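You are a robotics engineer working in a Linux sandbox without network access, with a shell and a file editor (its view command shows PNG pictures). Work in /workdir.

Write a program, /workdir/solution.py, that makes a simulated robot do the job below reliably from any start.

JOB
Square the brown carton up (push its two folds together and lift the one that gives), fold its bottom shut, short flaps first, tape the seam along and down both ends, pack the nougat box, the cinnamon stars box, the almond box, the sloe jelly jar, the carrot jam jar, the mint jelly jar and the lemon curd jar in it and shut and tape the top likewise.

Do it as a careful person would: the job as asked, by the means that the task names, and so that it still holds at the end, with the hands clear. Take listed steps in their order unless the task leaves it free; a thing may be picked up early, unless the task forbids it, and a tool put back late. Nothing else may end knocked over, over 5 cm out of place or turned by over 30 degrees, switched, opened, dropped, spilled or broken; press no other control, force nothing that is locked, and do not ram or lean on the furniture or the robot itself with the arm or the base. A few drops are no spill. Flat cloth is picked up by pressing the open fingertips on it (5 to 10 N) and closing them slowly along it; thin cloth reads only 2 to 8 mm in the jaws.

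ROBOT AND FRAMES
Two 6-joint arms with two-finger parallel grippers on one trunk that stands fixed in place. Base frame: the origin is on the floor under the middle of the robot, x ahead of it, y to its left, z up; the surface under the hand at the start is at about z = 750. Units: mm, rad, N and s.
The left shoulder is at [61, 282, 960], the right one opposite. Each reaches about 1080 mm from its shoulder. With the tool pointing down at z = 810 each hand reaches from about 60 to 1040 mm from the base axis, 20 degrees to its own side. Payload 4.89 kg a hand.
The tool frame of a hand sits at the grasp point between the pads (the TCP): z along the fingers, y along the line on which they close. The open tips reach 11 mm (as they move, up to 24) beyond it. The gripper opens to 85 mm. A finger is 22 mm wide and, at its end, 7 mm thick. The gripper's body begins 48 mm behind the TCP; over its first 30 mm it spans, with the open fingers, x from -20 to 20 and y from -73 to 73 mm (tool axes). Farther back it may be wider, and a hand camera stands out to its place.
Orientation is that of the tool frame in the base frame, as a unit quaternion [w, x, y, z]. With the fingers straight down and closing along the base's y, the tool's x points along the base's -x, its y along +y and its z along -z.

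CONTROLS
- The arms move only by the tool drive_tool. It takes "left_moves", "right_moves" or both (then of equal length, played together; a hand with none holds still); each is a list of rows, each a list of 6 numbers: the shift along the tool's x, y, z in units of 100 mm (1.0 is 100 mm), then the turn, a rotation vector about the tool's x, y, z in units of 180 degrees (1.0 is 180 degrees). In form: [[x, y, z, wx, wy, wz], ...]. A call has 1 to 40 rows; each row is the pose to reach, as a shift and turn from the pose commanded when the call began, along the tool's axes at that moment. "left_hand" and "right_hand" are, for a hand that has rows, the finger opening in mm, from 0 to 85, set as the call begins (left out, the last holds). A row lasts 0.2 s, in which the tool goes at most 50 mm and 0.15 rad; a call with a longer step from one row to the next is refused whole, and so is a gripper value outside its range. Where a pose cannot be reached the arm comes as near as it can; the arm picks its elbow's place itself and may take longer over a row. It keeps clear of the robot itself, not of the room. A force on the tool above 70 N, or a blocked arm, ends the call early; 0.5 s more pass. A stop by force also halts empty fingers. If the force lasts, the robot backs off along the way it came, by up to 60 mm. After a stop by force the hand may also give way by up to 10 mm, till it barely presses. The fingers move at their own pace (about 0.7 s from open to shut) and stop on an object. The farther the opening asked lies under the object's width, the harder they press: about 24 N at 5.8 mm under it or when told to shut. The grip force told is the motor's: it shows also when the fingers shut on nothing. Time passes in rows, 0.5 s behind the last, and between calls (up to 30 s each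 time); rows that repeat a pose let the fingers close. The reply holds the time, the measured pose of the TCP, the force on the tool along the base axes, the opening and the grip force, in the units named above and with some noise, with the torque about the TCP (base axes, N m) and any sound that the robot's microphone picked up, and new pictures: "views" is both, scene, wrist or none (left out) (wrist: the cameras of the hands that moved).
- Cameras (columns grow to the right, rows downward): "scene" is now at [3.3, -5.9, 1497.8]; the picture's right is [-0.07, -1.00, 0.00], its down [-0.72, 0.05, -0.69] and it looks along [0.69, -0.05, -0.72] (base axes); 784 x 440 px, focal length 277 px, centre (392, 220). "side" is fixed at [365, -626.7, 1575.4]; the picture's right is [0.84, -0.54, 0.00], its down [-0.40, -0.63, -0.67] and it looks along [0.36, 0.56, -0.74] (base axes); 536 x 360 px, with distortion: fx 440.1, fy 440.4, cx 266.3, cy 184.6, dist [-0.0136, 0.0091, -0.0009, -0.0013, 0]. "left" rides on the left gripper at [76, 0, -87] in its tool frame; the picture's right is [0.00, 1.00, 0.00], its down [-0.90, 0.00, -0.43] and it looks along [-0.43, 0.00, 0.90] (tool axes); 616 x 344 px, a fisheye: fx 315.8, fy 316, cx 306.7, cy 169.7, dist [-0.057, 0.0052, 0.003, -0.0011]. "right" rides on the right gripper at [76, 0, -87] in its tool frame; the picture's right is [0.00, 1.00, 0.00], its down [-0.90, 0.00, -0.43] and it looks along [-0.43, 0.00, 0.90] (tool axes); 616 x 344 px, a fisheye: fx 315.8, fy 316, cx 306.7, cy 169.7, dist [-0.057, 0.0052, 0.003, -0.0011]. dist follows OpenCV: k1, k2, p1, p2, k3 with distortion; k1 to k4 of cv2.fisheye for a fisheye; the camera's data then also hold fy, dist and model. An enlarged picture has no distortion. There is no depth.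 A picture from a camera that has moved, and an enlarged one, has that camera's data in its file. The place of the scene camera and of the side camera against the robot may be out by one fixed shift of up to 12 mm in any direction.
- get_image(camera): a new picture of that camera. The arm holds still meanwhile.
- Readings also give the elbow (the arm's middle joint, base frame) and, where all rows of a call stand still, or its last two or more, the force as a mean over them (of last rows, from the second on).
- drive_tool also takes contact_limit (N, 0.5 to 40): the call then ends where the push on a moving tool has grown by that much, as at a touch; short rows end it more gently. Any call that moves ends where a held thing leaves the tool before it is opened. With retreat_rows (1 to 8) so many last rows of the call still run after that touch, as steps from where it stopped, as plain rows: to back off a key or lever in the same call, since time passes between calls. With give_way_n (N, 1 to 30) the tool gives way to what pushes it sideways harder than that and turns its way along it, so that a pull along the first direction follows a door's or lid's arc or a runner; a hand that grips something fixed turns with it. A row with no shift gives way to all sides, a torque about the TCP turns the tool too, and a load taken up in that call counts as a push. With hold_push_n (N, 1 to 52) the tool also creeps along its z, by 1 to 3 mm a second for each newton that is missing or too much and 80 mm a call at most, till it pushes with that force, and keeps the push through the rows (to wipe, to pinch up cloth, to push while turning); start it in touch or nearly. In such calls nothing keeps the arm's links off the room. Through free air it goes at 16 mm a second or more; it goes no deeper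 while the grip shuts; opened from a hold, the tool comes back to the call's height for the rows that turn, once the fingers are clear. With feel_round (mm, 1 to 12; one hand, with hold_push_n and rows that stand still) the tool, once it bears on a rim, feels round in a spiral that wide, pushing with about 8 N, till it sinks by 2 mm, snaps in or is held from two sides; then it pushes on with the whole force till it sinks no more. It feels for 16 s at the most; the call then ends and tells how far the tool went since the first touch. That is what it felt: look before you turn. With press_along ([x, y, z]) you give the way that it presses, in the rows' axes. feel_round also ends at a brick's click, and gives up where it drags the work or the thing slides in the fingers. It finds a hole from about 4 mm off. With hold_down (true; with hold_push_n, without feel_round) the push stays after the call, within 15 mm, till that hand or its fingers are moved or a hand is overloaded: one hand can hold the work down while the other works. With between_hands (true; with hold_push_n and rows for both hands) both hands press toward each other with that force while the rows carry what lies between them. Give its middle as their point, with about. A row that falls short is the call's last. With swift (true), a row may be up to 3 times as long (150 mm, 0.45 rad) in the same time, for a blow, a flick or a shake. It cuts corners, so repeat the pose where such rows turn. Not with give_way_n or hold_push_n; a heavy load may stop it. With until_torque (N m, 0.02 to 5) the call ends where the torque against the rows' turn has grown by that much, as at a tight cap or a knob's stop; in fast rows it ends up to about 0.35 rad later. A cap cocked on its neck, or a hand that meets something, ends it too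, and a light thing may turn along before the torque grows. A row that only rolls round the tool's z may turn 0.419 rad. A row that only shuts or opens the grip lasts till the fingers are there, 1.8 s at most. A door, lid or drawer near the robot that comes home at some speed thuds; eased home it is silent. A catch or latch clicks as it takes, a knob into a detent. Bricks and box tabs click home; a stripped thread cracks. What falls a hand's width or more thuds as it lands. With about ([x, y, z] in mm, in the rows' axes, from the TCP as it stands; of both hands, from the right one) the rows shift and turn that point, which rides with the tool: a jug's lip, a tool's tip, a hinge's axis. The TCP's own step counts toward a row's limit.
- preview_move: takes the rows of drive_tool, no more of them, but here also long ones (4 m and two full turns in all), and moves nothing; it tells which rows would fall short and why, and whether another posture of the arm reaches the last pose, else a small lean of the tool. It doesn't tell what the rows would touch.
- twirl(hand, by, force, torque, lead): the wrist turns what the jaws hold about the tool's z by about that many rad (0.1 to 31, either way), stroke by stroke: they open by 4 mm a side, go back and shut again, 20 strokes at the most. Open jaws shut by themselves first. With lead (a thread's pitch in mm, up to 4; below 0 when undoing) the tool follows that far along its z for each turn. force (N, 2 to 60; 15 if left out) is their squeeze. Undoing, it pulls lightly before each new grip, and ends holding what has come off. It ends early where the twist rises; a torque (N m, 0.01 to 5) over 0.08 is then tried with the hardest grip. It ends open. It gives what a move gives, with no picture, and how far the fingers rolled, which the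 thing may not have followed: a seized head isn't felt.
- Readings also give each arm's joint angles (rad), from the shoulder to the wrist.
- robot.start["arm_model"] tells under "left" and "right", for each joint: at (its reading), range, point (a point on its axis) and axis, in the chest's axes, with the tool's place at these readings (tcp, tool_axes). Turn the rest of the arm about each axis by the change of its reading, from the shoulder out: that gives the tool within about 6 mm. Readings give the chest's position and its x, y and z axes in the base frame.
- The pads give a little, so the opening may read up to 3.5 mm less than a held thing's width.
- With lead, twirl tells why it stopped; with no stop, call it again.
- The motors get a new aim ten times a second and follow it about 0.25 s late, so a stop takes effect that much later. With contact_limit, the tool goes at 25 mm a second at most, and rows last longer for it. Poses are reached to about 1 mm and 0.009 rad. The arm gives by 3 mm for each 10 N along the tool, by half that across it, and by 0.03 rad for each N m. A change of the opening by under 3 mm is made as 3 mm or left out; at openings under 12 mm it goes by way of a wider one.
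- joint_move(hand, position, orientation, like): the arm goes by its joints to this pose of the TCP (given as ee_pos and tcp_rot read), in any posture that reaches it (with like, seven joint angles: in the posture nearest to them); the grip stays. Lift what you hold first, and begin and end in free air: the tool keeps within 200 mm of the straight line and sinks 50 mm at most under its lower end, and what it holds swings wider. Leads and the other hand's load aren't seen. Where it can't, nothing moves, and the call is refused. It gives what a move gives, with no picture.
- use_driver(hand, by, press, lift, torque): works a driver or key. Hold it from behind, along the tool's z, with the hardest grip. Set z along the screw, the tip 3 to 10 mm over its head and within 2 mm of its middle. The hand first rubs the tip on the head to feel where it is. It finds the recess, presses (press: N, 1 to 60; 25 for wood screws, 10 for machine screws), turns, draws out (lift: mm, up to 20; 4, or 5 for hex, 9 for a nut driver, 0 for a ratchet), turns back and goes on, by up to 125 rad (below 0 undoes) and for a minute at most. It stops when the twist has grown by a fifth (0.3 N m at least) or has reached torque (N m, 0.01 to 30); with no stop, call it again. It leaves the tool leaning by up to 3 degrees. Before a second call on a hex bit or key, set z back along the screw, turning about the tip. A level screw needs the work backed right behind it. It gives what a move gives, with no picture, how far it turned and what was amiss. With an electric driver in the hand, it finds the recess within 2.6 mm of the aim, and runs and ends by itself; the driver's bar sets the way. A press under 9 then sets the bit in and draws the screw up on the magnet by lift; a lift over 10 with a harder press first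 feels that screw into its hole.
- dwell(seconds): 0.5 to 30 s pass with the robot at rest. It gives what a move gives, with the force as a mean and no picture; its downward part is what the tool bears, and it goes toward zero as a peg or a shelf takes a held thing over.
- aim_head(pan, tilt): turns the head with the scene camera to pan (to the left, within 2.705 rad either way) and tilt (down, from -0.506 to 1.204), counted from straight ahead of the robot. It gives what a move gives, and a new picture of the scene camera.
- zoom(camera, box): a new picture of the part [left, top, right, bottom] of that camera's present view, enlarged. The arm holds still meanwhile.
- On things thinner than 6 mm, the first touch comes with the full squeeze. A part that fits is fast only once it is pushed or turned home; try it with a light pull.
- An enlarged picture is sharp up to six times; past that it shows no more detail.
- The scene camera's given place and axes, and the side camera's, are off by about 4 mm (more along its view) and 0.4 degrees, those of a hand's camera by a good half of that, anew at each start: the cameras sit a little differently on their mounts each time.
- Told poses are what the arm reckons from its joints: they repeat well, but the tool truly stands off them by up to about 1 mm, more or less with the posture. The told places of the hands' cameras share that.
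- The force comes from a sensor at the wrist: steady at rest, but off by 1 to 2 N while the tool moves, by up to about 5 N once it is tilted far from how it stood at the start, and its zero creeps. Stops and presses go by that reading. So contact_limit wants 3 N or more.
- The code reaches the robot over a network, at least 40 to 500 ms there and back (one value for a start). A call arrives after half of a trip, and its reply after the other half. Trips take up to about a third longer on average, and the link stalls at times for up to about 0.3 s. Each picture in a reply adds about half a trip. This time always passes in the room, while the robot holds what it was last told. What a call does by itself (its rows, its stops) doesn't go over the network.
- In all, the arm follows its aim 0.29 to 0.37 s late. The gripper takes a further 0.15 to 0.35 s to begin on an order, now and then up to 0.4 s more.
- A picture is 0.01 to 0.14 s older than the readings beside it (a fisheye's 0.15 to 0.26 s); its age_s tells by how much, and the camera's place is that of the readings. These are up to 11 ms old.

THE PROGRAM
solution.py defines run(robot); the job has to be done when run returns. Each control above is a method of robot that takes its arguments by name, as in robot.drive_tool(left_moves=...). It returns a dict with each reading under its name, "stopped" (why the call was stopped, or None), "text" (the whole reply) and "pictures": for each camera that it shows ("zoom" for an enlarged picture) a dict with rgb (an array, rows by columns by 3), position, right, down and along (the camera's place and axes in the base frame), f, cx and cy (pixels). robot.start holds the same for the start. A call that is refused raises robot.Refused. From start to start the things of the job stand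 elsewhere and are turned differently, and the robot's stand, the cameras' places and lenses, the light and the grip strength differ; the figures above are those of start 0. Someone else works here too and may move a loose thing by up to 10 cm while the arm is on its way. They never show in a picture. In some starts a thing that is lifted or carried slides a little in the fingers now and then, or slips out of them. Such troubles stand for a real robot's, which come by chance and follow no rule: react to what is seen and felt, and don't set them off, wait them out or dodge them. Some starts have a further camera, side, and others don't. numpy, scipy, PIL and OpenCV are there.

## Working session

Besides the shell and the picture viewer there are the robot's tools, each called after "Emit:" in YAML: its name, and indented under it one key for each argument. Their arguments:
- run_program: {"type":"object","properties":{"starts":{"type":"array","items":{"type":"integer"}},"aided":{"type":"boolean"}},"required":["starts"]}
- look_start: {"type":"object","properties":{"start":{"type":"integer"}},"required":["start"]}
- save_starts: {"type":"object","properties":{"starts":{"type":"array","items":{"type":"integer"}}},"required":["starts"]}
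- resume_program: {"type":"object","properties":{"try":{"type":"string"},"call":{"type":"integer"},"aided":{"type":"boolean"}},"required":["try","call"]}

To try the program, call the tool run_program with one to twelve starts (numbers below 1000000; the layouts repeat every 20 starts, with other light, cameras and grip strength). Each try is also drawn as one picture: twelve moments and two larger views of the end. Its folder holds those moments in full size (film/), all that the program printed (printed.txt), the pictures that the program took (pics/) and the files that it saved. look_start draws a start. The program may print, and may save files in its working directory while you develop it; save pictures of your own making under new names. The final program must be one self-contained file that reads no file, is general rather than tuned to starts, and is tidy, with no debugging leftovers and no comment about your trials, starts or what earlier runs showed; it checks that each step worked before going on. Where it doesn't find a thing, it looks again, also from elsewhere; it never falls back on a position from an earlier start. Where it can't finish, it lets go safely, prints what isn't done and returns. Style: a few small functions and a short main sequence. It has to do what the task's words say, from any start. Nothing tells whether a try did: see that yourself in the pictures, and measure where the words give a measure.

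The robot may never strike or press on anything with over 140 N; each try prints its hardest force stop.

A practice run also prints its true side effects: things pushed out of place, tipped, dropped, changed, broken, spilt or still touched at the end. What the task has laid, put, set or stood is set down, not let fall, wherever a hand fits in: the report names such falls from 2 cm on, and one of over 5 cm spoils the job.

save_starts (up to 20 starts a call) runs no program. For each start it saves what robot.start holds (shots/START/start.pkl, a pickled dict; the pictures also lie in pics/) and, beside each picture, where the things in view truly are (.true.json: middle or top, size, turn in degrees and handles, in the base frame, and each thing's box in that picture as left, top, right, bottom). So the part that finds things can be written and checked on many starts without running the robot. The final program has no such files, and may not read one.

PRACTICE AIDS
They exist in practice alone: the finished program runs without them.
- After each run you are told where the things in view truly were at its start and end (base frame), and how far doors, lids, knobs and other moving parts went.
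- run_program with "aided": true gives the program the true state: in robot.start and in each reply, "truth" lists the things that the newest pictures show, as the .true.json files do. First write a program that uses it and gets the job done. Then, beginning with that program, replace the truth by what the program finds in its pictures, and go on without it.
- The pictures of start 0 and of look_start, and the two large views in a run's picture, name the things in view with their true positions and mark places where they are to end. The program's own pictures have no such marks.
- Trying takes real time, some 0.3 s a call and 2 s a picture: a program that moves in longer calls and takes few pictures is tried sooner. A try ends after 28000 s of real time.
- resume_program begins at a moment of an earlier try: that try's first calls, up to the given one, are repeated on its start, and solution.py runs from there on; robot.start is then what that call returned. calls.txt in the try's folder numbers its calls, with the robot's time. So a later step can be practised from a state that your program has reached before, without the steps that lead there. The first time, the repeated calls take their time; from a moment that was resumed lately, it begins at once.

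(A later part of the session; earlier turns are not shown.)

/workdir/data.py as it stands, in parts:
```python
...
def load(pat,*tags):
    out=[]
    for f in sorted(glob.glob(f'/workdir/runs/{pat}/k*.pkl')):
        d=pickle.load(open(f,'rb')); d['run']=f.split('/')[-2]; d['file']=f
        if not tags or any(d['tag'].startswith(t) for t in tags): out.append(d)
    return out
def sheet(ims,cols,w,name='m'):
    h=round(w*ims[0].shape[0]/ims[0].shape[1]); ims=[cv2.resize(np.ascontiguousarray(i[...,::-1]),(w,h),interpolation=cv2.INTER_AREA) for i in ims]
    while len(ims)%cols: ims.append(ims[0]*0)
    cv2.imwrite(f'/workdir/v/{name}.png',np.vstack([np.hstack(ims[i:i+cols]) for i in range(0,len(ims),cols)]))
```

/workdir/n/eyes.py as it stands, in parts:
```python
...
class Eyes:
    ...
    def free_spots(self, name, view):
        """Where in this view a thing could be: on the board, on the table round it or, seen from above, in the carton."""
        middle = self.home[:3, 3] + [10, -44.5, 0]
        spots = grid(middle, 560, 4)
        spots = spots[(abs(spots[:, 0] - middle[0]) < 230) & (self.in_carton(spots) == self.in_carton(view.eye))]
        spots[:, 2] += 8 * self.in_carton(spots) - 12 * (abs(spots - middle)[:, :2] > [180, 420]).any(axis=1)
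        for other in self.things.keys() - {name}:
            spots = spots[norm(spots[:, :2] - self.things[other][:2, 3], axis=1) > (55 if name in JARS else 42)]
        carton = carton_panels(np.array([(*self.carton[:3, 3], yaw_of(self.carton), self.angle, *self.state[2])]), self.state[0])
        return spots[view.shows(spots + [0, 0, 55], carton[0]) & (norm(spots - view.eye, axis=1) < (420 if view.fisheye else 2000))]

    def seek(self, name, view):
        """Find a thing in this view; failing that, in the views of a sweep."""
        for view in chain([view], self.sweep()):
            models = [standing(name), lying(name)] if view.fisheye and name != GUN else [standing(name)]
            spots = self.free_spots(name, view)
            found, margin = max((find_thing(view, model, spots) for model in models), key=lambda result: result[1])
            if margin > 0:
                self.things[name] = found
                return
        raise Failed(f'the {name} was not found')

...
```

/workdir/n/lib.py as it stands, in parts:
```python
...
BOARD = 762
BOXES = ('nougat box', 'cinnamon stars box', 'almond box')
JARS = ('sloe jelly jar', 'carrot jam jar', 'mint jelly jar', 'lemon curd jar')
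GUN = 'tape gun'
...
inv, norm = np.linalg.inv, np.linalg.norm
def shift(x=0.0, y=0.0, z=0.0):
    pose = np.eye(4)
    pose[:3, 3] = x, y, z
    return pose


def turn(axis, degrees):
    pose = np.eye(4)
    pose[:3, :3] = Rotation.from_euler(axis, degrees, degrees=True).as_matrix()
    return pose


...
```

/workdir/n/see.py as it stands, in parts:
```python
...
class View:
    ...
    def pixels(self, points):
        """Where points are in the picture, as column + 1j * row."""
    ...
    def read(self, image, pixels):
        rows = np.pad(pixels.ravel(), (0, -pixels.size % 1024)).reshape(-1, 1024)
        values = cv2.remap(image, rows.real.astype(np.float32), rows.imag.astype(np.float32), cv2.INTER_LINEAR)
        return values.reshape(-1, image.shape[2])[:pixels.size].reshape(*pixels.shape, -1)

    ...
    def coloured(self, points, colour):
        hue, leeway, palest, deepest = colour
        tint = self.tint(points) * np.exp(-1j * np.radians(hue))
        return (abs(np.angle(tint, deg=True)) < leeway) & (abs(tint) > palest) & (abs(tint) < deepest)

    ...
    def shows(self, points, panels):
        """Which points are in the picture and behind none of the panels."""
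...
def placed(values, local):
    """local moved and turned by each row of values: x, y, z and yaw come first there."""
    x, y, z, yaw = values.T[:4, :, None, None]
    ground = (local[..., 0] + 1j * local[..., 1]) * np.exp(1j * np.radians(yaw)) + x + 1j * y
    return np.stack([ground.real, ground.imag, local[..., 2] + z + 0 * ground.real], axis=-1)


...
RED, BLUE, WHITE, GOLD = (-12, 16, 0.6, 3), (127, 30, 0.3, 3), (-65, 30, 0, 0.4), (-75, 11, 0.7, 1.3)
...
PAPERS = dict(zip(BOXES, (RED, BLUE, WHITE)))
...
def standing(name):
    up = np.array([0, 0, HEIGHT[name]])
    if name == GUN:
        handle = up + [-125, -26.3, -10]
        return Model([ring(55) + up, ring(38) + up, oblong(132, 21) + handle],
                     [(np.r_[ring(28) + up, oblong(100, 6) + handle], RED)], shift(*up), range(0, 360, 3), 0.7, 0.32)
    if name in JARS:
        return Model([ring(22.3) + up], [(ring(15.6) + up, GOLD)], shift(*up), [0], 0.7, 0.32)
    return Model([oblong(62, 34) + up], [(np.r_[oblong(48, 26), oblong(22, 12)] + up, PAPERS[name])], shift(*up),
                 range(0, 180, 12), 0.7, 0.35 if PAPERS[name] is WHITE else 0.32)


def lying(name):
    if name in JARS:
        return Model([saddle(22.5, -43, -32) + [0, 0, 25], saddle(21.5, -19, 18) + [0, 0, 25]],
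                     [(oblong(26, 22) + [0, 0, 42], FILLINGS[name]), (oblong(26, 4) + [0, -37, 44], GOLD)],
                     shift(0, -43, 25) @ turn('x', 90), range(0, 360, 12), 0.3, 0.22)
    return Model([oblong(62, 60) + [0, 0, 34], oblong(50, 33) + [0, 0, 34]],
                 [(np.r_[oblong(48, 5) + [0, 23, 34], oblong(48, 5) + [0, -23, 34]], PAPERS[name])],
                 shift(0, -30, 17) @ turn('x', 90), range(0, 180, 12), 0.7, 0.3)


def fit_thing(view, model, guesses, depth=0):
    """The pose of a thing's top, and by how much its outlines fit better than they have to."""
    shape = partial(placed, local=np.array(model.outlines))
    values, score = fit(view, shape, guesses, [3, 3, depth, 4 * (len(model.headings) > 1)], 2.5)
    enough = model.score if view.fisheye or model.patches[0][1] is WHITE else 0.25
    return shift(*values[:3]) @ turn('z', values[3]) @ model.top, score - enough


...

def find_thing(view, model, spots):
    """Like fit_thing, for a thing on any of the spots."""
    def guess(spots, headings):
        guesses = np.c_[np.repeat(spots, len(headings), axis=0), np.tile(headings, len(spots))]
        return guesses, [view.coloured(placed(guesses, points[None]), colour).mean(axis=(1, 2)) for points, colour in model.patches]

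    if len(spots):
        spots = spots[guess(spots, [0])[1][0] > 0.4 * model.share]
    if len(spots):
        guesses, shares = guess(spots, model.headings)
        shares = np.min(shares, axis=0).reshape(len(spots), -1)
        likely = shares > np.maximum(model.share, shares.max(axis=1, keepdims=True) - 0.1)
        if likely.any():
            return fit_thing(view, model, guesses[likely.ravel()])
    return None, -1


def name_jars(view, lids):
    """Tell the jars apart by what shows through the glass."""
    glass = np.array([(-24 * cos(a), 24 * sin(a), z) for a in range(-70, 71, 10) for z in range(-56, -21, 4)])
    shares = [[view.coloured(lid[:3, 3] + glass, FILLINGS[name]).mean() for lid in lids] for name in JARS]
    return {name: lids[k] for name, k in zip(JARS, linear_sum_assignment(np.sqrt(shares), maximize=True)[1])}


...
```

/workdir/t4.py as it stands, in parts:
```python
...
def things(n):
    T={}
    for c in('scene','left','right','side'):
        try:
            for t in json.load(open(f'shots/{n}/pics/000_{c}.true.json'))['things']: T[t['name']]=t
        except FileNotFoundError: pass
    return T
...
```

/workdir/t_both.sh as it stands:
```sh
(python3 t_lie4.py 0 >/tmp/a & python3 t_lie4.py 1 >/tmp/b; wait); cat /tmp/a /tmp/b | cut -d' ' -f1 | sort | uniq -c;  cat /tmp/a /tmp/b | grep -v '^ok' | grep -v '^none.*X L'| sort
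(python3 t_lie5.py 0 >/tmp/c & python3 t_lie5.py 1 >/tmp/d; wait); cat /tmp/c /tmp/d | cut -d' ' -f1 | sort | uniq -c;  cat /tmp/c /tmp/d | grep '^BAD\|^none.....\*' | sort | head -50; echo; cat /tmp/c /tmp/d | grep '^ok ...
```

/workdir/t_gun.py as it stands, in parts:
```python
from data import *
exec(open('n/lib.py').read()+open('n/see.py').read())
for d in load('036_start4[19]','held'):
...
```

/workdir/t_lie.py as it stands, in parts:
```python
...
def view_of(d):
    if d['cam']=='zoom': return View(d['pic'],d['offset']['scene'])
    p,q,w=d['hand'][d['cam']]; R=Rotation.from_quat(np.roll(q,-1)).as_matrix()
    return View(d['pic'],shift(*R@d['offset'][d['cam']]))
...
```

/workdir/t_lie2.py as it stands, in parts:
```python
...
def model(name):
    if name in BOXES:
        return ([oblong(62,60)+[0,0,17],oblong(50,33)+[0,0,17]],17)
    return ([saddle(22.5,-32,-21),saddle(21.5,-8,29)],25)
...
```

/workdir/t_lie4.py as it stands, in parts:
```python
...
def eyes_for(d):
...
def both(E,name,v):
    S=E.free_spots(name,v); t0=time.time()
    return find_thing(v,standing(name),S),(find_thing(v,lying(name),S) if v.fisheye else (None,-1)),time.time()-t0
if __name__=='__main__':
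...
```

View /workdir/v/m.png

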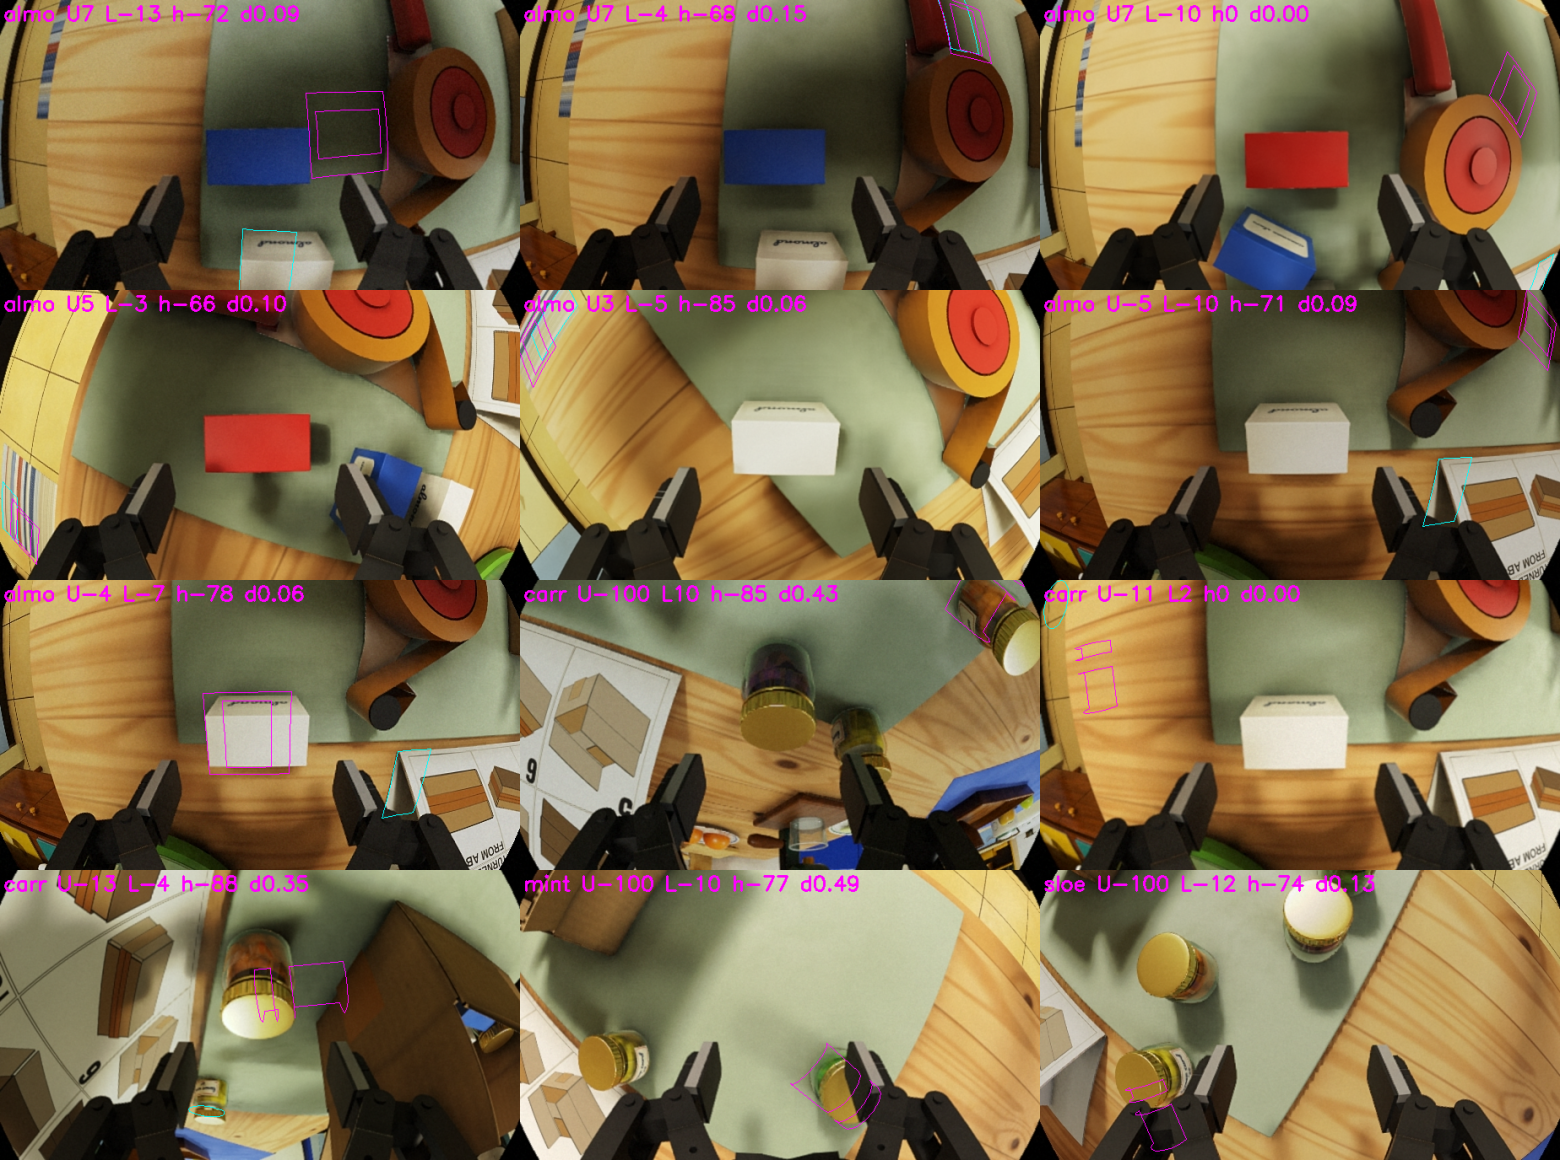

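```bash
cd /workdir && python3 - <<'EOF'
s=open('n/see.py').read()
s=s.replace('''        return (abs(np.angle(tint, deg=True)) < leeway) & (abs(tint) > palest) & (abs(tint) < deepest)''',
'''        off_hue = abs(np.angle(tint + 0.08 * (palest == 0), deg=True))      # near white the hue says little
        return (off_hue < leeway) & (abs(tint) > palest) & (abs(tint) < deepest)''')
s=s.replace("range(0, 360, 12), 0.3, 0.22)","range(0, 360, 12), 0.3, 0.25)")
open('n/see.py','w').write(s)
s=open('n/eyes.py').read()
s=s.replace('''        return spots[view.shows(spots + [0, 0, 55], carton[0]) & (norm(spots - view.eye, axis=1) < (420 if view.fisheye else 2000))]
''','''        if view.fisheye:
            spots = spots[norm((spots - view.eye)[:, :2], axis=1) < min(240, view.eye[2] - BOARD)]
        return spots[view.shows(spots + [0, 0, 55], carton[0])]
''')
open('n/eyes.py','w').write(s)
EOF
./mk.sh lib.py see.py eyes.py open.py shut.py pack.py main.py; bash t_both.sh
cat > t_survey.py <<'EOF'
from t_lie4 import *
# the survey on the scene pictures of earlier runs, and a search for each thing with the carton upright
bad=0;n=0;worst=0;T=0
for d in [d for d in load('03[5-9]_*','find the things','set the cam') if d['cam']=='zoom' and d['pic']['f']<900][int(sys.argv[1])::2]:
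    v=view_of(d); E=eyes_for(d); true=E.things; E.things={}; E.carton=E.home; E.sweep=lambda:iter(()); t0=time.time()
    try:
        for name in (GUN,*JARS,*BOXES): E.seek(name,v)
        E.things.update(name_jars(v,[E.things[k] for k in JARS]))
        e=max(norm((E.things[k]-true[k])[:2,3]) for k in true)
    except Failed as f: e=999; print(f)
    n+=1; T+=time.time()-t0
    if e>(22 if d['tag'].startswith('set') else 8): bad+=1; print(d['file'][-22:],d['tag'],{k[:4]:round(norm((E.things[k]-true[k])[:2,3])) for k in E.things})
print(n,'bad',bad,'t %.1f'%(T/n))
EOF
python3 - <<'EOF'
from data import *
print([(d['n'],d['tag'][:6],round(d['pic']['f'])) for d in load('039_start42') if d['cam']=='zoom'][:6])
EOF
```

```text
      2 BAD
     21 none
     57 ok
BAD lemo 428X L e11 y-1 m8 U e-- m-100 035_start49/k179.pkl
BAD noug 179 L e1 y-0 m12 U e80 m16 044_start44/k040.pkl
none carr 177 L e-- y0 m-100 U e-- m-100 044_start50/k126.pkl
none mint 173 L e-- y0 m-100 U e-- m-100 044_start73/k103.pkl
none mint 365 L e1 y2 m-0 U e-- m-100 044_start50/k150.pkl
none noug 180 L e36 y-8 m-19 U e119 m-5 044_start50/k038.pkl
none sloe 230 L e1 y4 m-1 U e125 m-12 044_start50/k089.pkl
none sloe 386 L e6 y4 m-6 U e-- m-100 044_start29/k108.pkl
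      9 BAD
     43 none
     88 ok
    174 unseen
BAD almo 211 L e265 m-6 U e239 m10 039_start45/k112.pkl
BAD almo 212 L e264 m-4 U e238 m7 039_start85/k112.pkl
BAD almo 214 L e265 m-6 U e239 m5 039_start65/k115.pkl
BAD almo 348 L e200 m-7 U e133 m4 039_start65/k104.pkl
BAD almo* 184 L e130 m-12 U e220 m4 039_start42/k125.pkl
BAD carr 202 L e28 m7 U e-- m-100 039_start56/k138.pkl
BAD lemo 204 L e52 m-13 U e6 m16 039_start71/k138.pkl
BAD mint 214 L e7 m-10 U e7 m6 039_start85/k147.pkl
BAD mint 214 L e7 m-12 U e7 m6 039_start45/k146.pkl
none almo* 182 L e9 m-12 U e223 m-10 039_start75/k124.pkl
none almo* 188 L e8 m-11 U e229 m-1 039_start85/k123.pkl
none almo* 189 L e10 m-7 U e91 m-6 039_start71/k125.pkl
none almo* 189 L e8 m-7 U e229 m-0 039_start65/k126.pkl
none almo* 189 L e83 m-14 U e84 m-6 039_start56/k125.pkl
none carr* 178 L e37 m-7 U e144 m-28 039_start75/k147.pkl
none lemo* 179 L e16 m-13 U e2 m-0 039_start75/k169.pkl
none mint* 213 L e8 m-13 U e-- m-100 039_start65/k160.pkl
none noug* 199 L e195 m-10 U e1 m-2 039_start52/k102.pkl
none sloe* 203 L e221 m-15 U e-- m-100 039_start49/k152.pkl

[(2, 'set th', 1017), (3, 'set th', 584), (4, 'set th', 566), (16, 'set th', 566), (17, 'find t', 983), (18, 'find t', 570)]
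```

```bash
cd /workdir && cat > t_al.py <<'EOF'
from t_lie4 import *
for f in '039_start45/k112 039_start85/k112 039_start42/k125 039_start75/k124 039_start85/k123 039_start71/k125 039_start65/k126 039_start56/k125'.split():
    d=pickle.load(open('runs/'+f+'.pkl','rb')); d['run']=f.split('/')[0]; name='almond box'; v=view_of(d); E=eyes_for(d)
    t=[x for n,x in d['known'].items() if n.endswith(name)][0]; c=np.r_[t['centre'][:2],BOARD]; m=standing(name)
    g=np.array([[*c,t['yaw']]]); S=E.free_spots(name,v)
    print(f,'margin %.2f'%fit_thing(v,m,g)[1],'share',v.coloured(placed(g,m.patches[0][0][None]),WHITE).mean(),'nearest spot',S[np.argmin(norm((S-c)[:,:2],axis=1))]-c, 'eye',np.round(v.eye-c))
EOF
python3 t_al.py
```

```text
039_start45/k112 margin 0.19 share 0.84375 nearest spot [-2. -2.  0.] eye [-93. -24. 218.]
039_start85/k112 margin 0.21 share 0.84375 nearest spot [-2. -2.  0.] eye [-92. -21. 220.]
039_start42/k125 margin 0.21 share 1.0 nearest spot [-1.  1.  0.] eye [-49.  30. 205.]
039_start75/k124 margin 0.24 share 1.0 nearest spot [-2. -2.  0.] eye [-52.   3. 204.]
039_start85/k123 margin 0.29 share 1.0 nearest spot [-2. -2.  0.] eye [-56.   1. 210.]
039_start71/k125 margin 0.26 share 1.0 nearest spot [1. 0. 0.] eye [-58.   1. 210.]
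039_start65/k126 margin 0.28 share 1.0 nearest spot [-2. -2.  0.] eye [-59.   1. 210.]
039_start56/k125 margin 0.26 share 1.0 nearest spot [-2. -2.  0.] eye [-56.  -5. 211.]
```

```bash
cd /workdir && for c in scene wrist; do echo $c; grep -h "top almond $c" runs/03[5-9]_*/log.txt runs/04*/log.txt | awk '{print $4, ($5=="None")?"N":""}' | sort | uniq -c | awk '{printf "%s%s:%s ", $2,$3,$1}'; echo; done
python3 - <<'EOF'
s=open('n/see.py').read()
s=s.replace('''    enough = model.score if view.fisheye or model.patches[0][1] is WHITE else 0.25
    return shift(*values[:3]) @ turn('z', values[3]) @ model.top, score - enough
''','''    return shift(*values[:3]) @ turn('z', values[3]) @ model.top, score - model.score + 0.07 * (not view.fisheye)
''')
s=s.replace("0.35 if PAPERS[name] is WHITE else 0.32","0.43 if PAPERS[name] is WHITE else 0.32")
a=s.index("def find_thing"); b=s.index("def name_jars")
s=s[:a]+'''def find_thing(view, model, spots):
    """Results of fit_thing, one for each part of the spots where the colours are right."""
    def guess(spots, headings):
        guesses = np.c_[np.repeat(spots, len(headings), axis=0), np.tile(headings, len(spots))]
        return guesses, [view.coloured(placed(guesses, points[None]), colour).mean(axis=(1, 2)) for points, colour in model.patches]

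    spots = spots[guess(spots, [0])[1][0] > 0.4 * model.share] if len(spots) else spots
    parts = spots[:, :2] // 100 @ [1, 1j]
    for part in np.unique(parts):
        guesses, shares = guess(spots[parts == part], model.headings)
        shares = np.min(shares, axis=0).reshape(-1, len(model.headings))
        likely = shares > np.maximum(model.share, shares.max(axis=1, keepdims=True) - 0.1)
        if likely.any():
            yield fit_thing(view, model, guesses[likely.ravel()])


'''+s[b:]
open('n/see.py','w').write(s)
s=open('n/eyes.py').read()
s=s.replace('''            found, margin = max((find_thing(view, model, spots) for model in models), key=lambda result: result[1])
            if margin > 0:
                self.things[name] = found
                return
''','''            found = [result for model in models for result in find_thing(view, model, spots) if result[1] > 0]
            if found:
                self.things[name], _ = max(found, key=lambda result: result[1])
                return
''')
open('n/eyes.py','w').write(s)
s=open('t_lie4.py').read()
s=s.replace("return find_thing(v,standing(name),S),(find_thing(v,lying(name),S) if v.fisheye else (None,-1)),time.time()-t0","B=lambda m:max(find_thing(v,m,S),key=lambda r:r[1],default=(None,-1))\n    return B(standing(name)),(B(lying(name)) if v.fisheye else (None,-1)),time.time()-t0")
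open('t_lie4.py','w').write(s)
EOF
./mk.sh lib.py see.py eyes.py open.py shut.py pack.py main.py; time bash t_both.sh
```

```text
scene
q29N:8 q37:2 q40:1 q41:1 q42:3 q43:7 q44:13 q45:23 q46:11 q47:28 q48:18 q49:9 q50:3 q51:3 q52:4 q53:2 
wrist
q19N:1 q20N:2 q34N:1 q47:1 q53:1 q54:1 q55:2 q56:3 q57:2 q58:1 q59:7 q60:1 q61:4 q62:2 q63:1 q64:2 q65:1 q67:1 q72:1 
      3 BAD
     21 none
     56 ok
BAD lemo 428X L e11 y-1 m8 U e-- m-100 035_start49/k179.pkl
BAD noug 179 L e1 y-0 m12 U e80 m16 044_start44/k040.pkl
BAD noug 182 L e1 y-0 m10 U e87 m19 044_start23/k038.pkl
none carr 177 L e-- y0 m-100 U e-- m-100 044_start50/k126.pkl
none mint 173 L e-- y0 m-100 U e-- m-100 044_start73/k103.pkl
none mint 365 L e1 y2 m-0 U e-- m-100 044_start50/k150.pkl
none noug 180 L e36 y-8 m-19 U e102 m-7 044_start50/k038.pkl
none sloe 230 L e1 y3 m-1 U e125 m-12 044_start50/k089.pkl
none sloe 386 L e6 y4 m-6 U e-- m-100 044_start29/k108.pkl
     13 BAD
     40 none
     93 ok
    168 unseen
BAD almo 203 L e286 m-3 U e264 m4 039_start42/k101.pkl
BAD almo 211 L e307 m2 U e239 m2 039_start45/k112.pkl
BAD almo 227 L e13 m-13 U e140 m13 039_start56/k114.pkl
BAD almo 237X L e374 m1 U e220 m-8 039_start71/k102.pkl
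BAD almo 298X L e340 m-5 U e360 m6 039_start61/k116.pkl
BAD carr 202 L e28 m7 U e-- m-100 039_start56/k138.pkl
BAD carr 434X L e476 m5 U e465 m-11 039_start75/k102.pkl
BAD carr 648X L e815 m2 U e-- m-100 039_start49/k140.pkl
BAD carr 711X L e691 m2 U e904 m-19 039_start71/k102.pkl
BAD carr 777X L e841 m3 U e796 m-19 039_start42/k113.pkl
BAD lemo 204 L e40 m-13 U e6 m16 039_start71/k138.pkl
BAD mint 214 L e7 m-10 U e7 m6 039_start85/k147.pkl
BAD mint 214 L e7 m-12 U e7 m6 039_start45/k146.pkl
none almo* 185 L e274 m-8 U e195 m-7 039_start61/k127.pkl
none carr* 178 L e55 m-1 U e144 m-28 039_start75/k147.pkl
none lemo* 179 L e59 m-12 U e2 m-0 039_start75/k169.pkl
none mint* 213 L e8 m-13 U e-- m-100 039_start65/k160.pkl
none noug* 199 L e196 m-10 U e1 m-2 039_start52/k102.pkl
none sloe* 203 L e221 m-15 U e-- m-100 039_start49/k152.pkl

real	1m36.058s
user	3m0.291s
sys	0m3.416s
```

```bash
cd /workdir && (timeout 560 python3 t_survey.py 0 > /tmp/a & timeout 560 python3 t_survey.py 1 > /tmp/b; wait); cat /tmp/a /tmp/b | tail -30
```

```text
(no output)
```

```bash
cd /workdir && sed -i 's/0.43 if PAPERS/0.42 if PAPERS/' n/see.py && ./mk.sh lib.py see.py eyes.py open.py shut.py pack.py main.py && cat > t_s1.py <<'EOF'
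from t_lie4 import *
d=[d for d in load('039_start42','find the things') if d['cam']=='zoom'][1]
v=view_of(d); E=eyes_for(d); true=E.things; E.things={}; E.carton=E.home
for name in (GUN,*JARS,*BOXES):
    t0=time.time(); S=E.free_spots(name,v); t1=time.time(); R=list(find_thing(v,standing(name),S)); E.things[name]=max(R,key=lambda r:r[1])[0]
    print(name,'%.1f %.1f'%(t1-t0,time.time()-t1),len(R),[round(100*r[1]) for r in sorted(R,key=lambda r:-r[1])[:7]])
EOF
python3 t_s1.py; ls -d runs/03[5-9]_* | wc -l
```

```text
tape gun 0.1 0.7 2 [26, 26]
sloe jelly jar 0.1 1.0 17 [21, 21, 18, 14, 12, 0, -1]
carrot jam jar 0.0 0.8 15 [18, 14, 12, 0, -1, -2, -3]
mint jelly jar 0.1 0.8 14 [14, 12, 0, -1, -2, -3, -3]
lemon curd jar 0.1 0.7 12 [12, 0, -1, -2, -3, -3, -4]
nougat box 0.1 0.4 4 [15, 7, 5, -7]
cinnamon stars box 0.1 0.3 3 [30, 30, 9]
almond box 0.1 3.6 37 [12, -2, -2, -3, -4, -5, -5]
49
```

```bash
cd /workdir && cat > t_s2.py <<'EOF'
from t_lie4 import *
for d in [d for d in load('03[5-9]_*','find the things') if d['cam']=='zoom' and d['pic']['f']<800][int(sys.argv[1])::2]:
    v=view_of(d); E=eyes_for(d); true=E.things; E.carton=E.home; out=[]
    for name in (GUN,JARS[0],*BOXES):
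        E.things={k:t for k,t in true.items() if k!=name and not (name in JARS and k in JARS)}
        R=list(find_thing(v,standing(name),E.free_spots(name,v))); names=JARS if name in JARS else [name]
        good=[max([r[1] for r in R if norm((r[0]-true[k])[:2,3])<8],default=-1) for k in names]
        false=max([r[1] for r in R if min(norm((r[0]-true[k])[:2,3]) for k in names)>(55 if name in JARS else 40)],default=-.2)
        out+=[min(good),false]
    print(d['run'],*[round(100*x) for x in out],flush=True)
EOF
(timeout 560 python3 t_s2.py 0 > /tmp/a & timeout 560 python3 t_s2.py 1 > /tmp/b; wait); python3 - <<'EOF'
import numpy as np
A=np.array([l.split()[1:] for f in 'ab' for l in open('/tmp/'+f)],int); print(len(A))
for k,n in enumerate('gun jar red blue white'.split()): print(n,'true',np.sort(A[:,2*k])[:8],'false',np.sort(A[:,2*k+1])[::-1][:8])
EOF
```

```text
49
gun true [22 23 23 25 26 26 26 26] false [-17 -17 -20 -20 -20 -20 -20 -20]
jar true [-100 -100 -100 -100 -100 -100 -100 -100] false [21 20 19 14 14 13 13  5]
red true [11 11 11 11 11 12 12 12] false [7 7 7 7 7 7 6 6]
blue true [13 13 14 14 15 15 15 15] false [12 12  9  9  2  1 -3 -3]
white true [-100 -100    2    7    7    8    8    8] false [17 16 12  7  7  7  7  7]
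```

```bash
cd /workdir && cat /tmp/a /tmp/b | awk '$5>2 || $11>0 || $10<7' | sort
```

```text
035_start40 31 -20 -100 14 35 -4 16 -20 9 1
035_start41 28 -20 -100 21 23 0 18 -10 10 0
035_start43 28 -20 12 -8 24 7 21 -20 12 1
035_start46 28 -20 13 -6 23 -4 18 -20 9 6
035_start47 26 -20 13 -6 12 -1 29 -20 2 1
035_start49 30 -20 -100 -3 11 0 27 -20 8 7
035_start50 30 -20 13 -2 20 -1 28 -20 7 3
035_start52 31 -20 13 -4 16 -2 27 -20 12 17
035_start53 30 -20 14 5 18 -3 16 -20 13 7
035_start55 22 -20 12 -1 17 -1 25 -20 13 5
036_start40 31 -20 -100 13 35 -4 16 -20 10 1
036_start41 28 -20 -100 20 24 -1 18 -9 9 0
036_start49 30 -20 -100 -4 12 -2 27 -20 10 7
036_start58 25 -20 15 -1 17 1 25 -20 10 1
036_start62 29 -20 11 -2 19 7 31 12 -100 -3
036_start62 29 -20 11 0 19 7 31 12 -100 -2
036_start65 30 -20 -100 0 16 1 13 -9 12 2
036_start71 29 -17 9 -5 13 4 29 -20 8 3
036_start75 29 -20 12 -2 16 -4 29 -20 18 4
037_start40 30 -20 -100 13 34 -4 16 -20 10 1
037_start42 26 -20 12 0 14 7 30 9 11 4
037_start52 31 -20 13 5 17 -2 26 -20 9 16
037_start53 29 -20 14 5 18 -3 16 -20 13 7
037_start57 30 -20 10 -1 13 5 14 -20 12 2
037_start58 26 -20 15 -1 17 0 25 -20 10 1
037_start75 29 -20 12 -2 16 -2 29 -20 15 4
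039_start40 30 -20 -100 14 34 -3 16 -20 9 1
039_start45 28 -20 -100 0 11 2 15 -3 12 2
039_start49 30 -20 -100 -3 11 0 26 -20 7 7
039_start52 30 -20 15 -4 17 -1 28 -20 10 12
039_start61 26 -20 -100 19 25 0 20 -9 11 -1
039_start65 29 -20 -100 -12 17 1 13 -10 13 1
039_start85 30 -20 -100 -1 13 -4 16 -11 13 3
```

```bash
cd /workdir && python3 - <<'EOF'
s=open('n/see.py').read()
s=s.replace('''        off_hue = abs(np.angle(tint + 0.08 * (palest == 0), deg=True))      # near white the hue says little
        return (off_hue < leeway) & (abs(tint) > palest) & (abs(tint) < deepest)''','''        return (abs(np.angle(tint, deg=True)) < leeway) & (abs(tint) > palest) & (abs(tint) < deepest)''')
a=s.index("def find_thing"); b=s.index("def name_jars")
s=s[:a]+'''def find_thing(view, model, spots):
    """Like fit_thing, for a thing on whichever of the spots has its colours best."""
    def guess(spots, headings):
        guesses = np.c_[np.repeat(spots, len(headings), axis=0), np.tile(headings, len(spots))]
        return guesses, [view.coloured(placed(guesses, points[None]), colour).mean(axis=(1, 2)) for points, colour in model.patches]

    spots = spots[guess(spots, [0])[1][0] > 0.4 * model.share] if len(spots) else spots
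    if not len(spots):
        return None, -1
    guesses, shares = guess(spots, model.headings)
    shares = np.min(shares, axis=0)
    return fit_thing(view, model, guesses[shares > (model.share + 0.2) * shares.max()]) if shares.max() > model.share else (None, -1)


'''+s[b:]
open('n/see.py','w').write(s)
s=open('n/eyes.py').read()
s=s.replace('''            found = [result for model in models for result in find_thing(view, model, spots) if result[1] > 0]
            if found:
                self.things[name], _ = max(found, key=lambda result: result[1])
                return
''','''            found, margin = max((find_thing(view, model, spots) for model in models), key=lambda result: result[1])
            if margin > 0:
                self.things[name] = found
                return
''')
open('n/eyes.py','w').write(s)
s=open('t_lie4.py').read()
s=s.replace("B=lambda m:max(find_thing(v,m,S),key=lambda r:r[1],default=(None,-1))","B=lambda m:find_thing(v,m,S)")
open('t_lie4.py','w').write(s)
s=open('t_survey.py').read()
s=s.replace("load('03[5-9]_*','find the things','set the cam') if d['cam']=='zoom' and d['pic']['f']<900]","load('03[5-9]_*','find the things','set the cam') if d['cam']=='zoom' and d['pic']['f']<800 and (d['n']<6 or d['tag'][0]=='f')]").replace("for k in E.things})","for k in E.things},flush=True)")
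open('t_survey.py','w').write(s)
EOF
./mk.sh lib.py see.py eyes.py open.py shut.py pack.py main.py; bash t_both.sh; (timeout 400 python3 t_survey.py 0 > /tmp/a & timeout 400 python3 t_survey.py 1 > /tmp/b; wait); cat /tmp/a /tmp/b | tail -30
```

```text
      3 BAD
     24 none
     53 ok
BAD mint 173 L e6 y-179 m1 U e-- m-100 044_start29/k172.pkl
BAD noug 179 L e1 y-0 m12 U e80 m16 044_start44/k040.pkl
BAD noug 182 L e1 y-0 m10 U e87 m19 044_start23/k038.pkl
none carr 177 L e-- y0 m-100 U e-- m-100 044_start50/k126.pkl
none mint 173 L e-- y0 m-100 U e-- m-100 044_start73/k103.pkl
none mint 365 L e1 y2 m-0 U e-- m-100 044_start50/k150.pkl
none noug 180 L e36 y-8 m-19 U e119 m-5 044_start50/k038.pkl
none sloe 230 L e1 y4 m-1 U e125 m-12 044_start50/k089.pkl
none sloe 386 L e6 y4 m-6 U e-- m-100 044_start29/k108.pkl
      4 BAD
     40 none
     96 ok
    174 unseen
BAD carr 202 L e28 m7 U e-- m-100 039_start56/k138.pkl
BAD lemo 204 L e30 m-13 U e6 m16 039_start71/k138.pkl
BAD mint 214 L e13 m-11 U e7 m6 039_start45/k146.pkl
BAD mint 214 L e7 m-10 U e7 m6 039_start85/k147.pkl
none almo* 184 L e9 m-15 U e220 m-3 039_start42/k125.pkl
none carr* 178 L e43 m-7 U e10 m-20 039_start75/k147.pkl
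none lemo* 179 L e13 m-10 U e2 m-0 039_start75/k169.pkl
none mint* 213 L e10 m-11 U e-- m-100 039_start65/k160.pkl
none noug* 199 L e196 m-10 U e1 m-2 039_start52/k102.pkl
none sloe* 203 L e215 m-12 U e-- m-100 039_start49/k152.pkl

s/037_start63/k004.pkl set the cameras {'tape': 27, 'sloe': 18, 'carr': 16, 'mint': 22, 'lemo': 22, 'noug': 26, 'cinn': 27, 'almo': 29}
s/039_start49/k017.pkl find the things {'tape': 4, 'sloe': 1, 'carr': 1, 'mint': 1, 'lemo': 12, 'noug': 4, 'cinn': 4, 'almo': 4}
s/039_start56/k004.pkl set the cameras {'tape': 14, 'sloe': 14, 'carr': 14, 'mint': 15, 'lemo': 29, 'noug': 15, 'cinn': 16, 'almo': 2}
s/039_start57/k003.pkl set the cameras {'tape': 15, 'sloe': 28, 'carr': 21, 'mint': 24, 'lemo': 23, 'noug': 13, 'cinn': 22, 'almo': 15}
s/039_start61/k003.pkl set the cameras {'tape': 6, 'sloe': 23, 'carr': 51, 'mint': 11, 'lemo': 11, 'noug': 4, 'cinn': 6, 'almo': 8}
s/039_start61/k018.pkl find the things {'tape': 4, 'sloe': 155, 'carr': 76, 'mint': 2, 'lemo': 4, 'noug': 5, 'cinn': 4, 'almo': 2}
54 bad 19 t 2.6
s/035_start40/k017.pkl find the things {'tape': 2, 'sloe': 79, 'carr': 1, 'mint': 2, 'lemo': 1, 'noug': 4, 'cinn': 2, 'almo': 4}
s/035_start41/k004.pkl set the cameras {'tape': 9, 'sloe': 112, 'carr': 73, 'mint': 10, 'lemo': 11, 'noug': 7, 'cinn': 8, 'almo': 12}
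s/035_start46/k003.pkl set the cameras {'tape': 26, 'sloe': 22, 'carr': 20, 'mint': 23, 'lemo': 20, 'noug': 26, 'cinn': 27, 'almo': 27}
s/035_start50/k003.pkl set the cameras {'tape': 12, 'sloe': 12, 'carr': 13, 'mint': 13, 'lemo': 12, 'noug': 12, 'cinn': 13, 'almo': 28}
s/035_start52/k003.pkl set the cameras {'tape': 21, 'sloe': 15, 'carr': 17, 'mint': 13, 'lemo': 14, 'noug': 25, 'cinn': 24, 'almo': 23}
s/035_start57/k003.pkl set the cameras {'tape': 15, 'sloe': 28, 'carr': 21, 'mint': 24, 'lemo': 23, 'noug': 13, 'cinn': 22, 'almo': 15}
s/036_start41/k003.pkl set the cameras {'tape': 9, 'sloe': 164, 'carr': 76, 'mint': 10, 'lemo': 11, 'noug': 7, 'cinn': 8, 'almo': 22}
s/036_start41/k018.pkl find the things {'tape': 2, 'sloe': 165, 'carr': 78, 'mint': 3, 'lemo': 2, 'noug': 4, 'cinn': 3, 'almo': 1}
s/036_start49/k017.pkl find the things {'tape': 4, 'sloe': 1, 'carr': 1, 'mint': 2, 'lemo': 52, 'noug': 3, 'cinn': 4, 'almo': 4}
the almond box was not found
s/036_start62/k004.pkl set the cameras {'tape': 8, 'sloe': 181, 'carr': 134, 'mint': 154, 'lemo': 132, 'noug': 10, 'cinn': 11}
s/036_start62/k024.pkl find the things {'tape': 4, 'sloe': 1, 'carr': 1, 'mint': 1, 'lemo': 1, 'noug': 4, 'cinn': 2, 'almo': 34}
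s/036_start63/k004.pkl set the cameras {'tape': 27, 'sloe': 18, 'carr': 17, 'mint': 22, 'lemo': 22, 'noug': 25, 'cinn': 27, 'almo': 29}
s/036_start77/k003.pkl set the cameras {'tape': 13, 'sloe': 69, 'carr': 13, 'mint': 115, 'lemo': 12, 'noug': 12, 'cinn': 10, 'almo': 14}
s/037_start56/k003.pkl set the cameras {'tape': 14, 'sloe': 14, 'carr': 14, 'mint': 15, 'lemo': 29, 'noug': 15, 'cinn': 16, 'almo': 1}
s/037_start57/k003.pkl set the cameras {'tape': 14, 'sloe': 28, 'carr': 21, 'mint': 24, 'lemo': 23, 'noug': 13, 'cinn': 22, 'almo': 15}
s/037_start58/k003.pkl set the cameras {'tape': 22, 'sloe': 17, 'carr': 15, 'mint': 15, 'lemo': 17, 'noug': 22, 'cinn': 22, 'almo': 22}
s/037_start63/k003.pkl set the cameras {'tape': 27, 'sloe': 19, 'carr': 17, 'mint': 22, 'lemo': 22, 'noug': 25, 'cinn': 28, 'almo': 29}
s/039_start40/k017.pkl find the things {'tape': 2, 'sloe': 77, 'carr': 2, 'mint': 3, 'lemo': 2, 'noug': 3, 'cinn': 2, 'almo': 3}
s/039_start52/k003.pkl set the cameras {'tape': 21, 'sloe': 15, 'carr': 17, 'mint': 13, 'lemo': 14, 'noug': 25, 'cinn': 24, 'almo': 24}
s/039_start56/k003.pkl set the cameras {'tape': 14, 'sloe': 14, 'carr': 14, 'mint': 15, 'lemo': 26, 'noug': 15, 'cinn': 16, 'almo': 6}
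s/039_start61/k004.pkl set the cameras {'tape': 6, 'sloe': 158, 'carr': 83, 'mint': 11, 'lemo': 11, 'noug': 4, 'cinn': 6, 'almo': 8}
54 bad 21 t 2.4
```

```bash
cd /workdir && cat > t_s3.py <<'EOF'
from t_lie4 import *
O={}; exec(''.join(open('old5/'+f).read() for f in ('lib.py','see.py','eyes.py')),O)
ims=[]
for f in '039_start61/k018 035_start40/k017 036_start49/k017 039_start49/k017 036_start62/k024 036_start77/k003'.split():
    d=pickle.load(open('runs/'+f+'.pkl','rb')); d['run']=f.split('/')[0]; v=view_of(d); E=eyes_for(d); true=E.things
    im=d['pic']['rgb'].copy()
    for G,col in ((O,(0,255,255)),(globals(),(255,0,255))):
        F=G['Eyes'].__new__(G['Eyes']); F.__dict__.update(E.__dict__); F.things={}; F.carton=F.home; F.sweep=lambda:iter(())
        try:
            for name in (GUN,*JARS,*BOXES): F.seek(name,v)
        except Exception as e: print(e)
        F.things.update(name_jars(v,[F.things[k] for k in JARS]))
        print(f,'old' if G is O else 'new',{k[:4]:round(norm((F.things[k]-true[k])[:2,3])) for k in F.things})
        for k,t in F.things.items():
            p=v.pixels(t[:3,3]); cv2.circle(im,(int(p.real),int(p.imag)),4 if G is O else 8,col,1)
    ims.append(im[60:400,40:760])
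sheet(ims,2,760)
EOF
python3 t_s3.py
```

```text
039_start61/k018 old {'tape': 4, 'sloe': 4, 'carr': 5, 'mint': 2, 'lemo': 4, 'noug': 5, 'cinn': 4, 'almo': 2}
039_start61/k018 new {'tape': 4, 'sloe': 155, 'carr': 76, 'mint': 2, 'lemo': 4, 'noug': 5, 'cinn': 4, 'almo': 2}
035_start40/k017 old {'tape': 2, 'sloe': 3, 'carr': 1, 'mint': 2, 'lemo': 1, 'noug': 4, 'cinn': 2, 'almo': 4}
035_start40/k017 new {'tape': 2, 'sloe': 79, 'carr': 1, 'mint': 2, 'lemo': 1, 'noug': 4, 'cinn': 2, 'almo': 4}
036_start49/k017 old {'tape': 4, 'sloe': 1, 'carr': 1, 'mint': 2, 'lemo': 0, 'noug': 3, 'cinn': 4, 'almo': 4}
036_start49/k017 new {'tape': 4, 'sloe': 1, 'carr': 1, 'mint': 2, 'lemo': 52, 'noug': 3, 'cinn': 4, 'almo': 4}
039_start49/k017 old {'tape': 4, 'sloe': 1, 'carr': 1, 'mint': 1, 'lemo': 1, 'noug': 4, 'cinn': 4, 'almo': 4}
039_start49/k017 new {'tape': 4, 'sloe': 1, 'carr': 1, 'mint': 1, 'lemo': 12, 'noug': 4, 'cinn': 4, 'almo': 4}
the almond box was not found
036_start62/k024 old {'tape': 4, 'sloe': 1, 'carr': 1, 'mint': 1, 'lemo': 1, 'noug': 4, 'cinn': 2}
036_start62/k024 new {'tape': 4, 'sloe': 1, 'carr': 1, 'mint': 1, 'lemo': 1, 'noug': 4, 'cinn': 2, 'almo': 34}
036_start77/k003 old {'tape': 13, 'sloe': 12, 'carr': 13, 'mint': 14, 'lemo': 12, 'noug': 12, 'cinn': 10, 'almo': 14}
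036_start77/k003 new {'tape': 13, 'sloe': 69, 'carr': 13, 'mint': 115, 'lemo': 12, 'noug': 12, 'cinn': 10, 'almo': 14}
```

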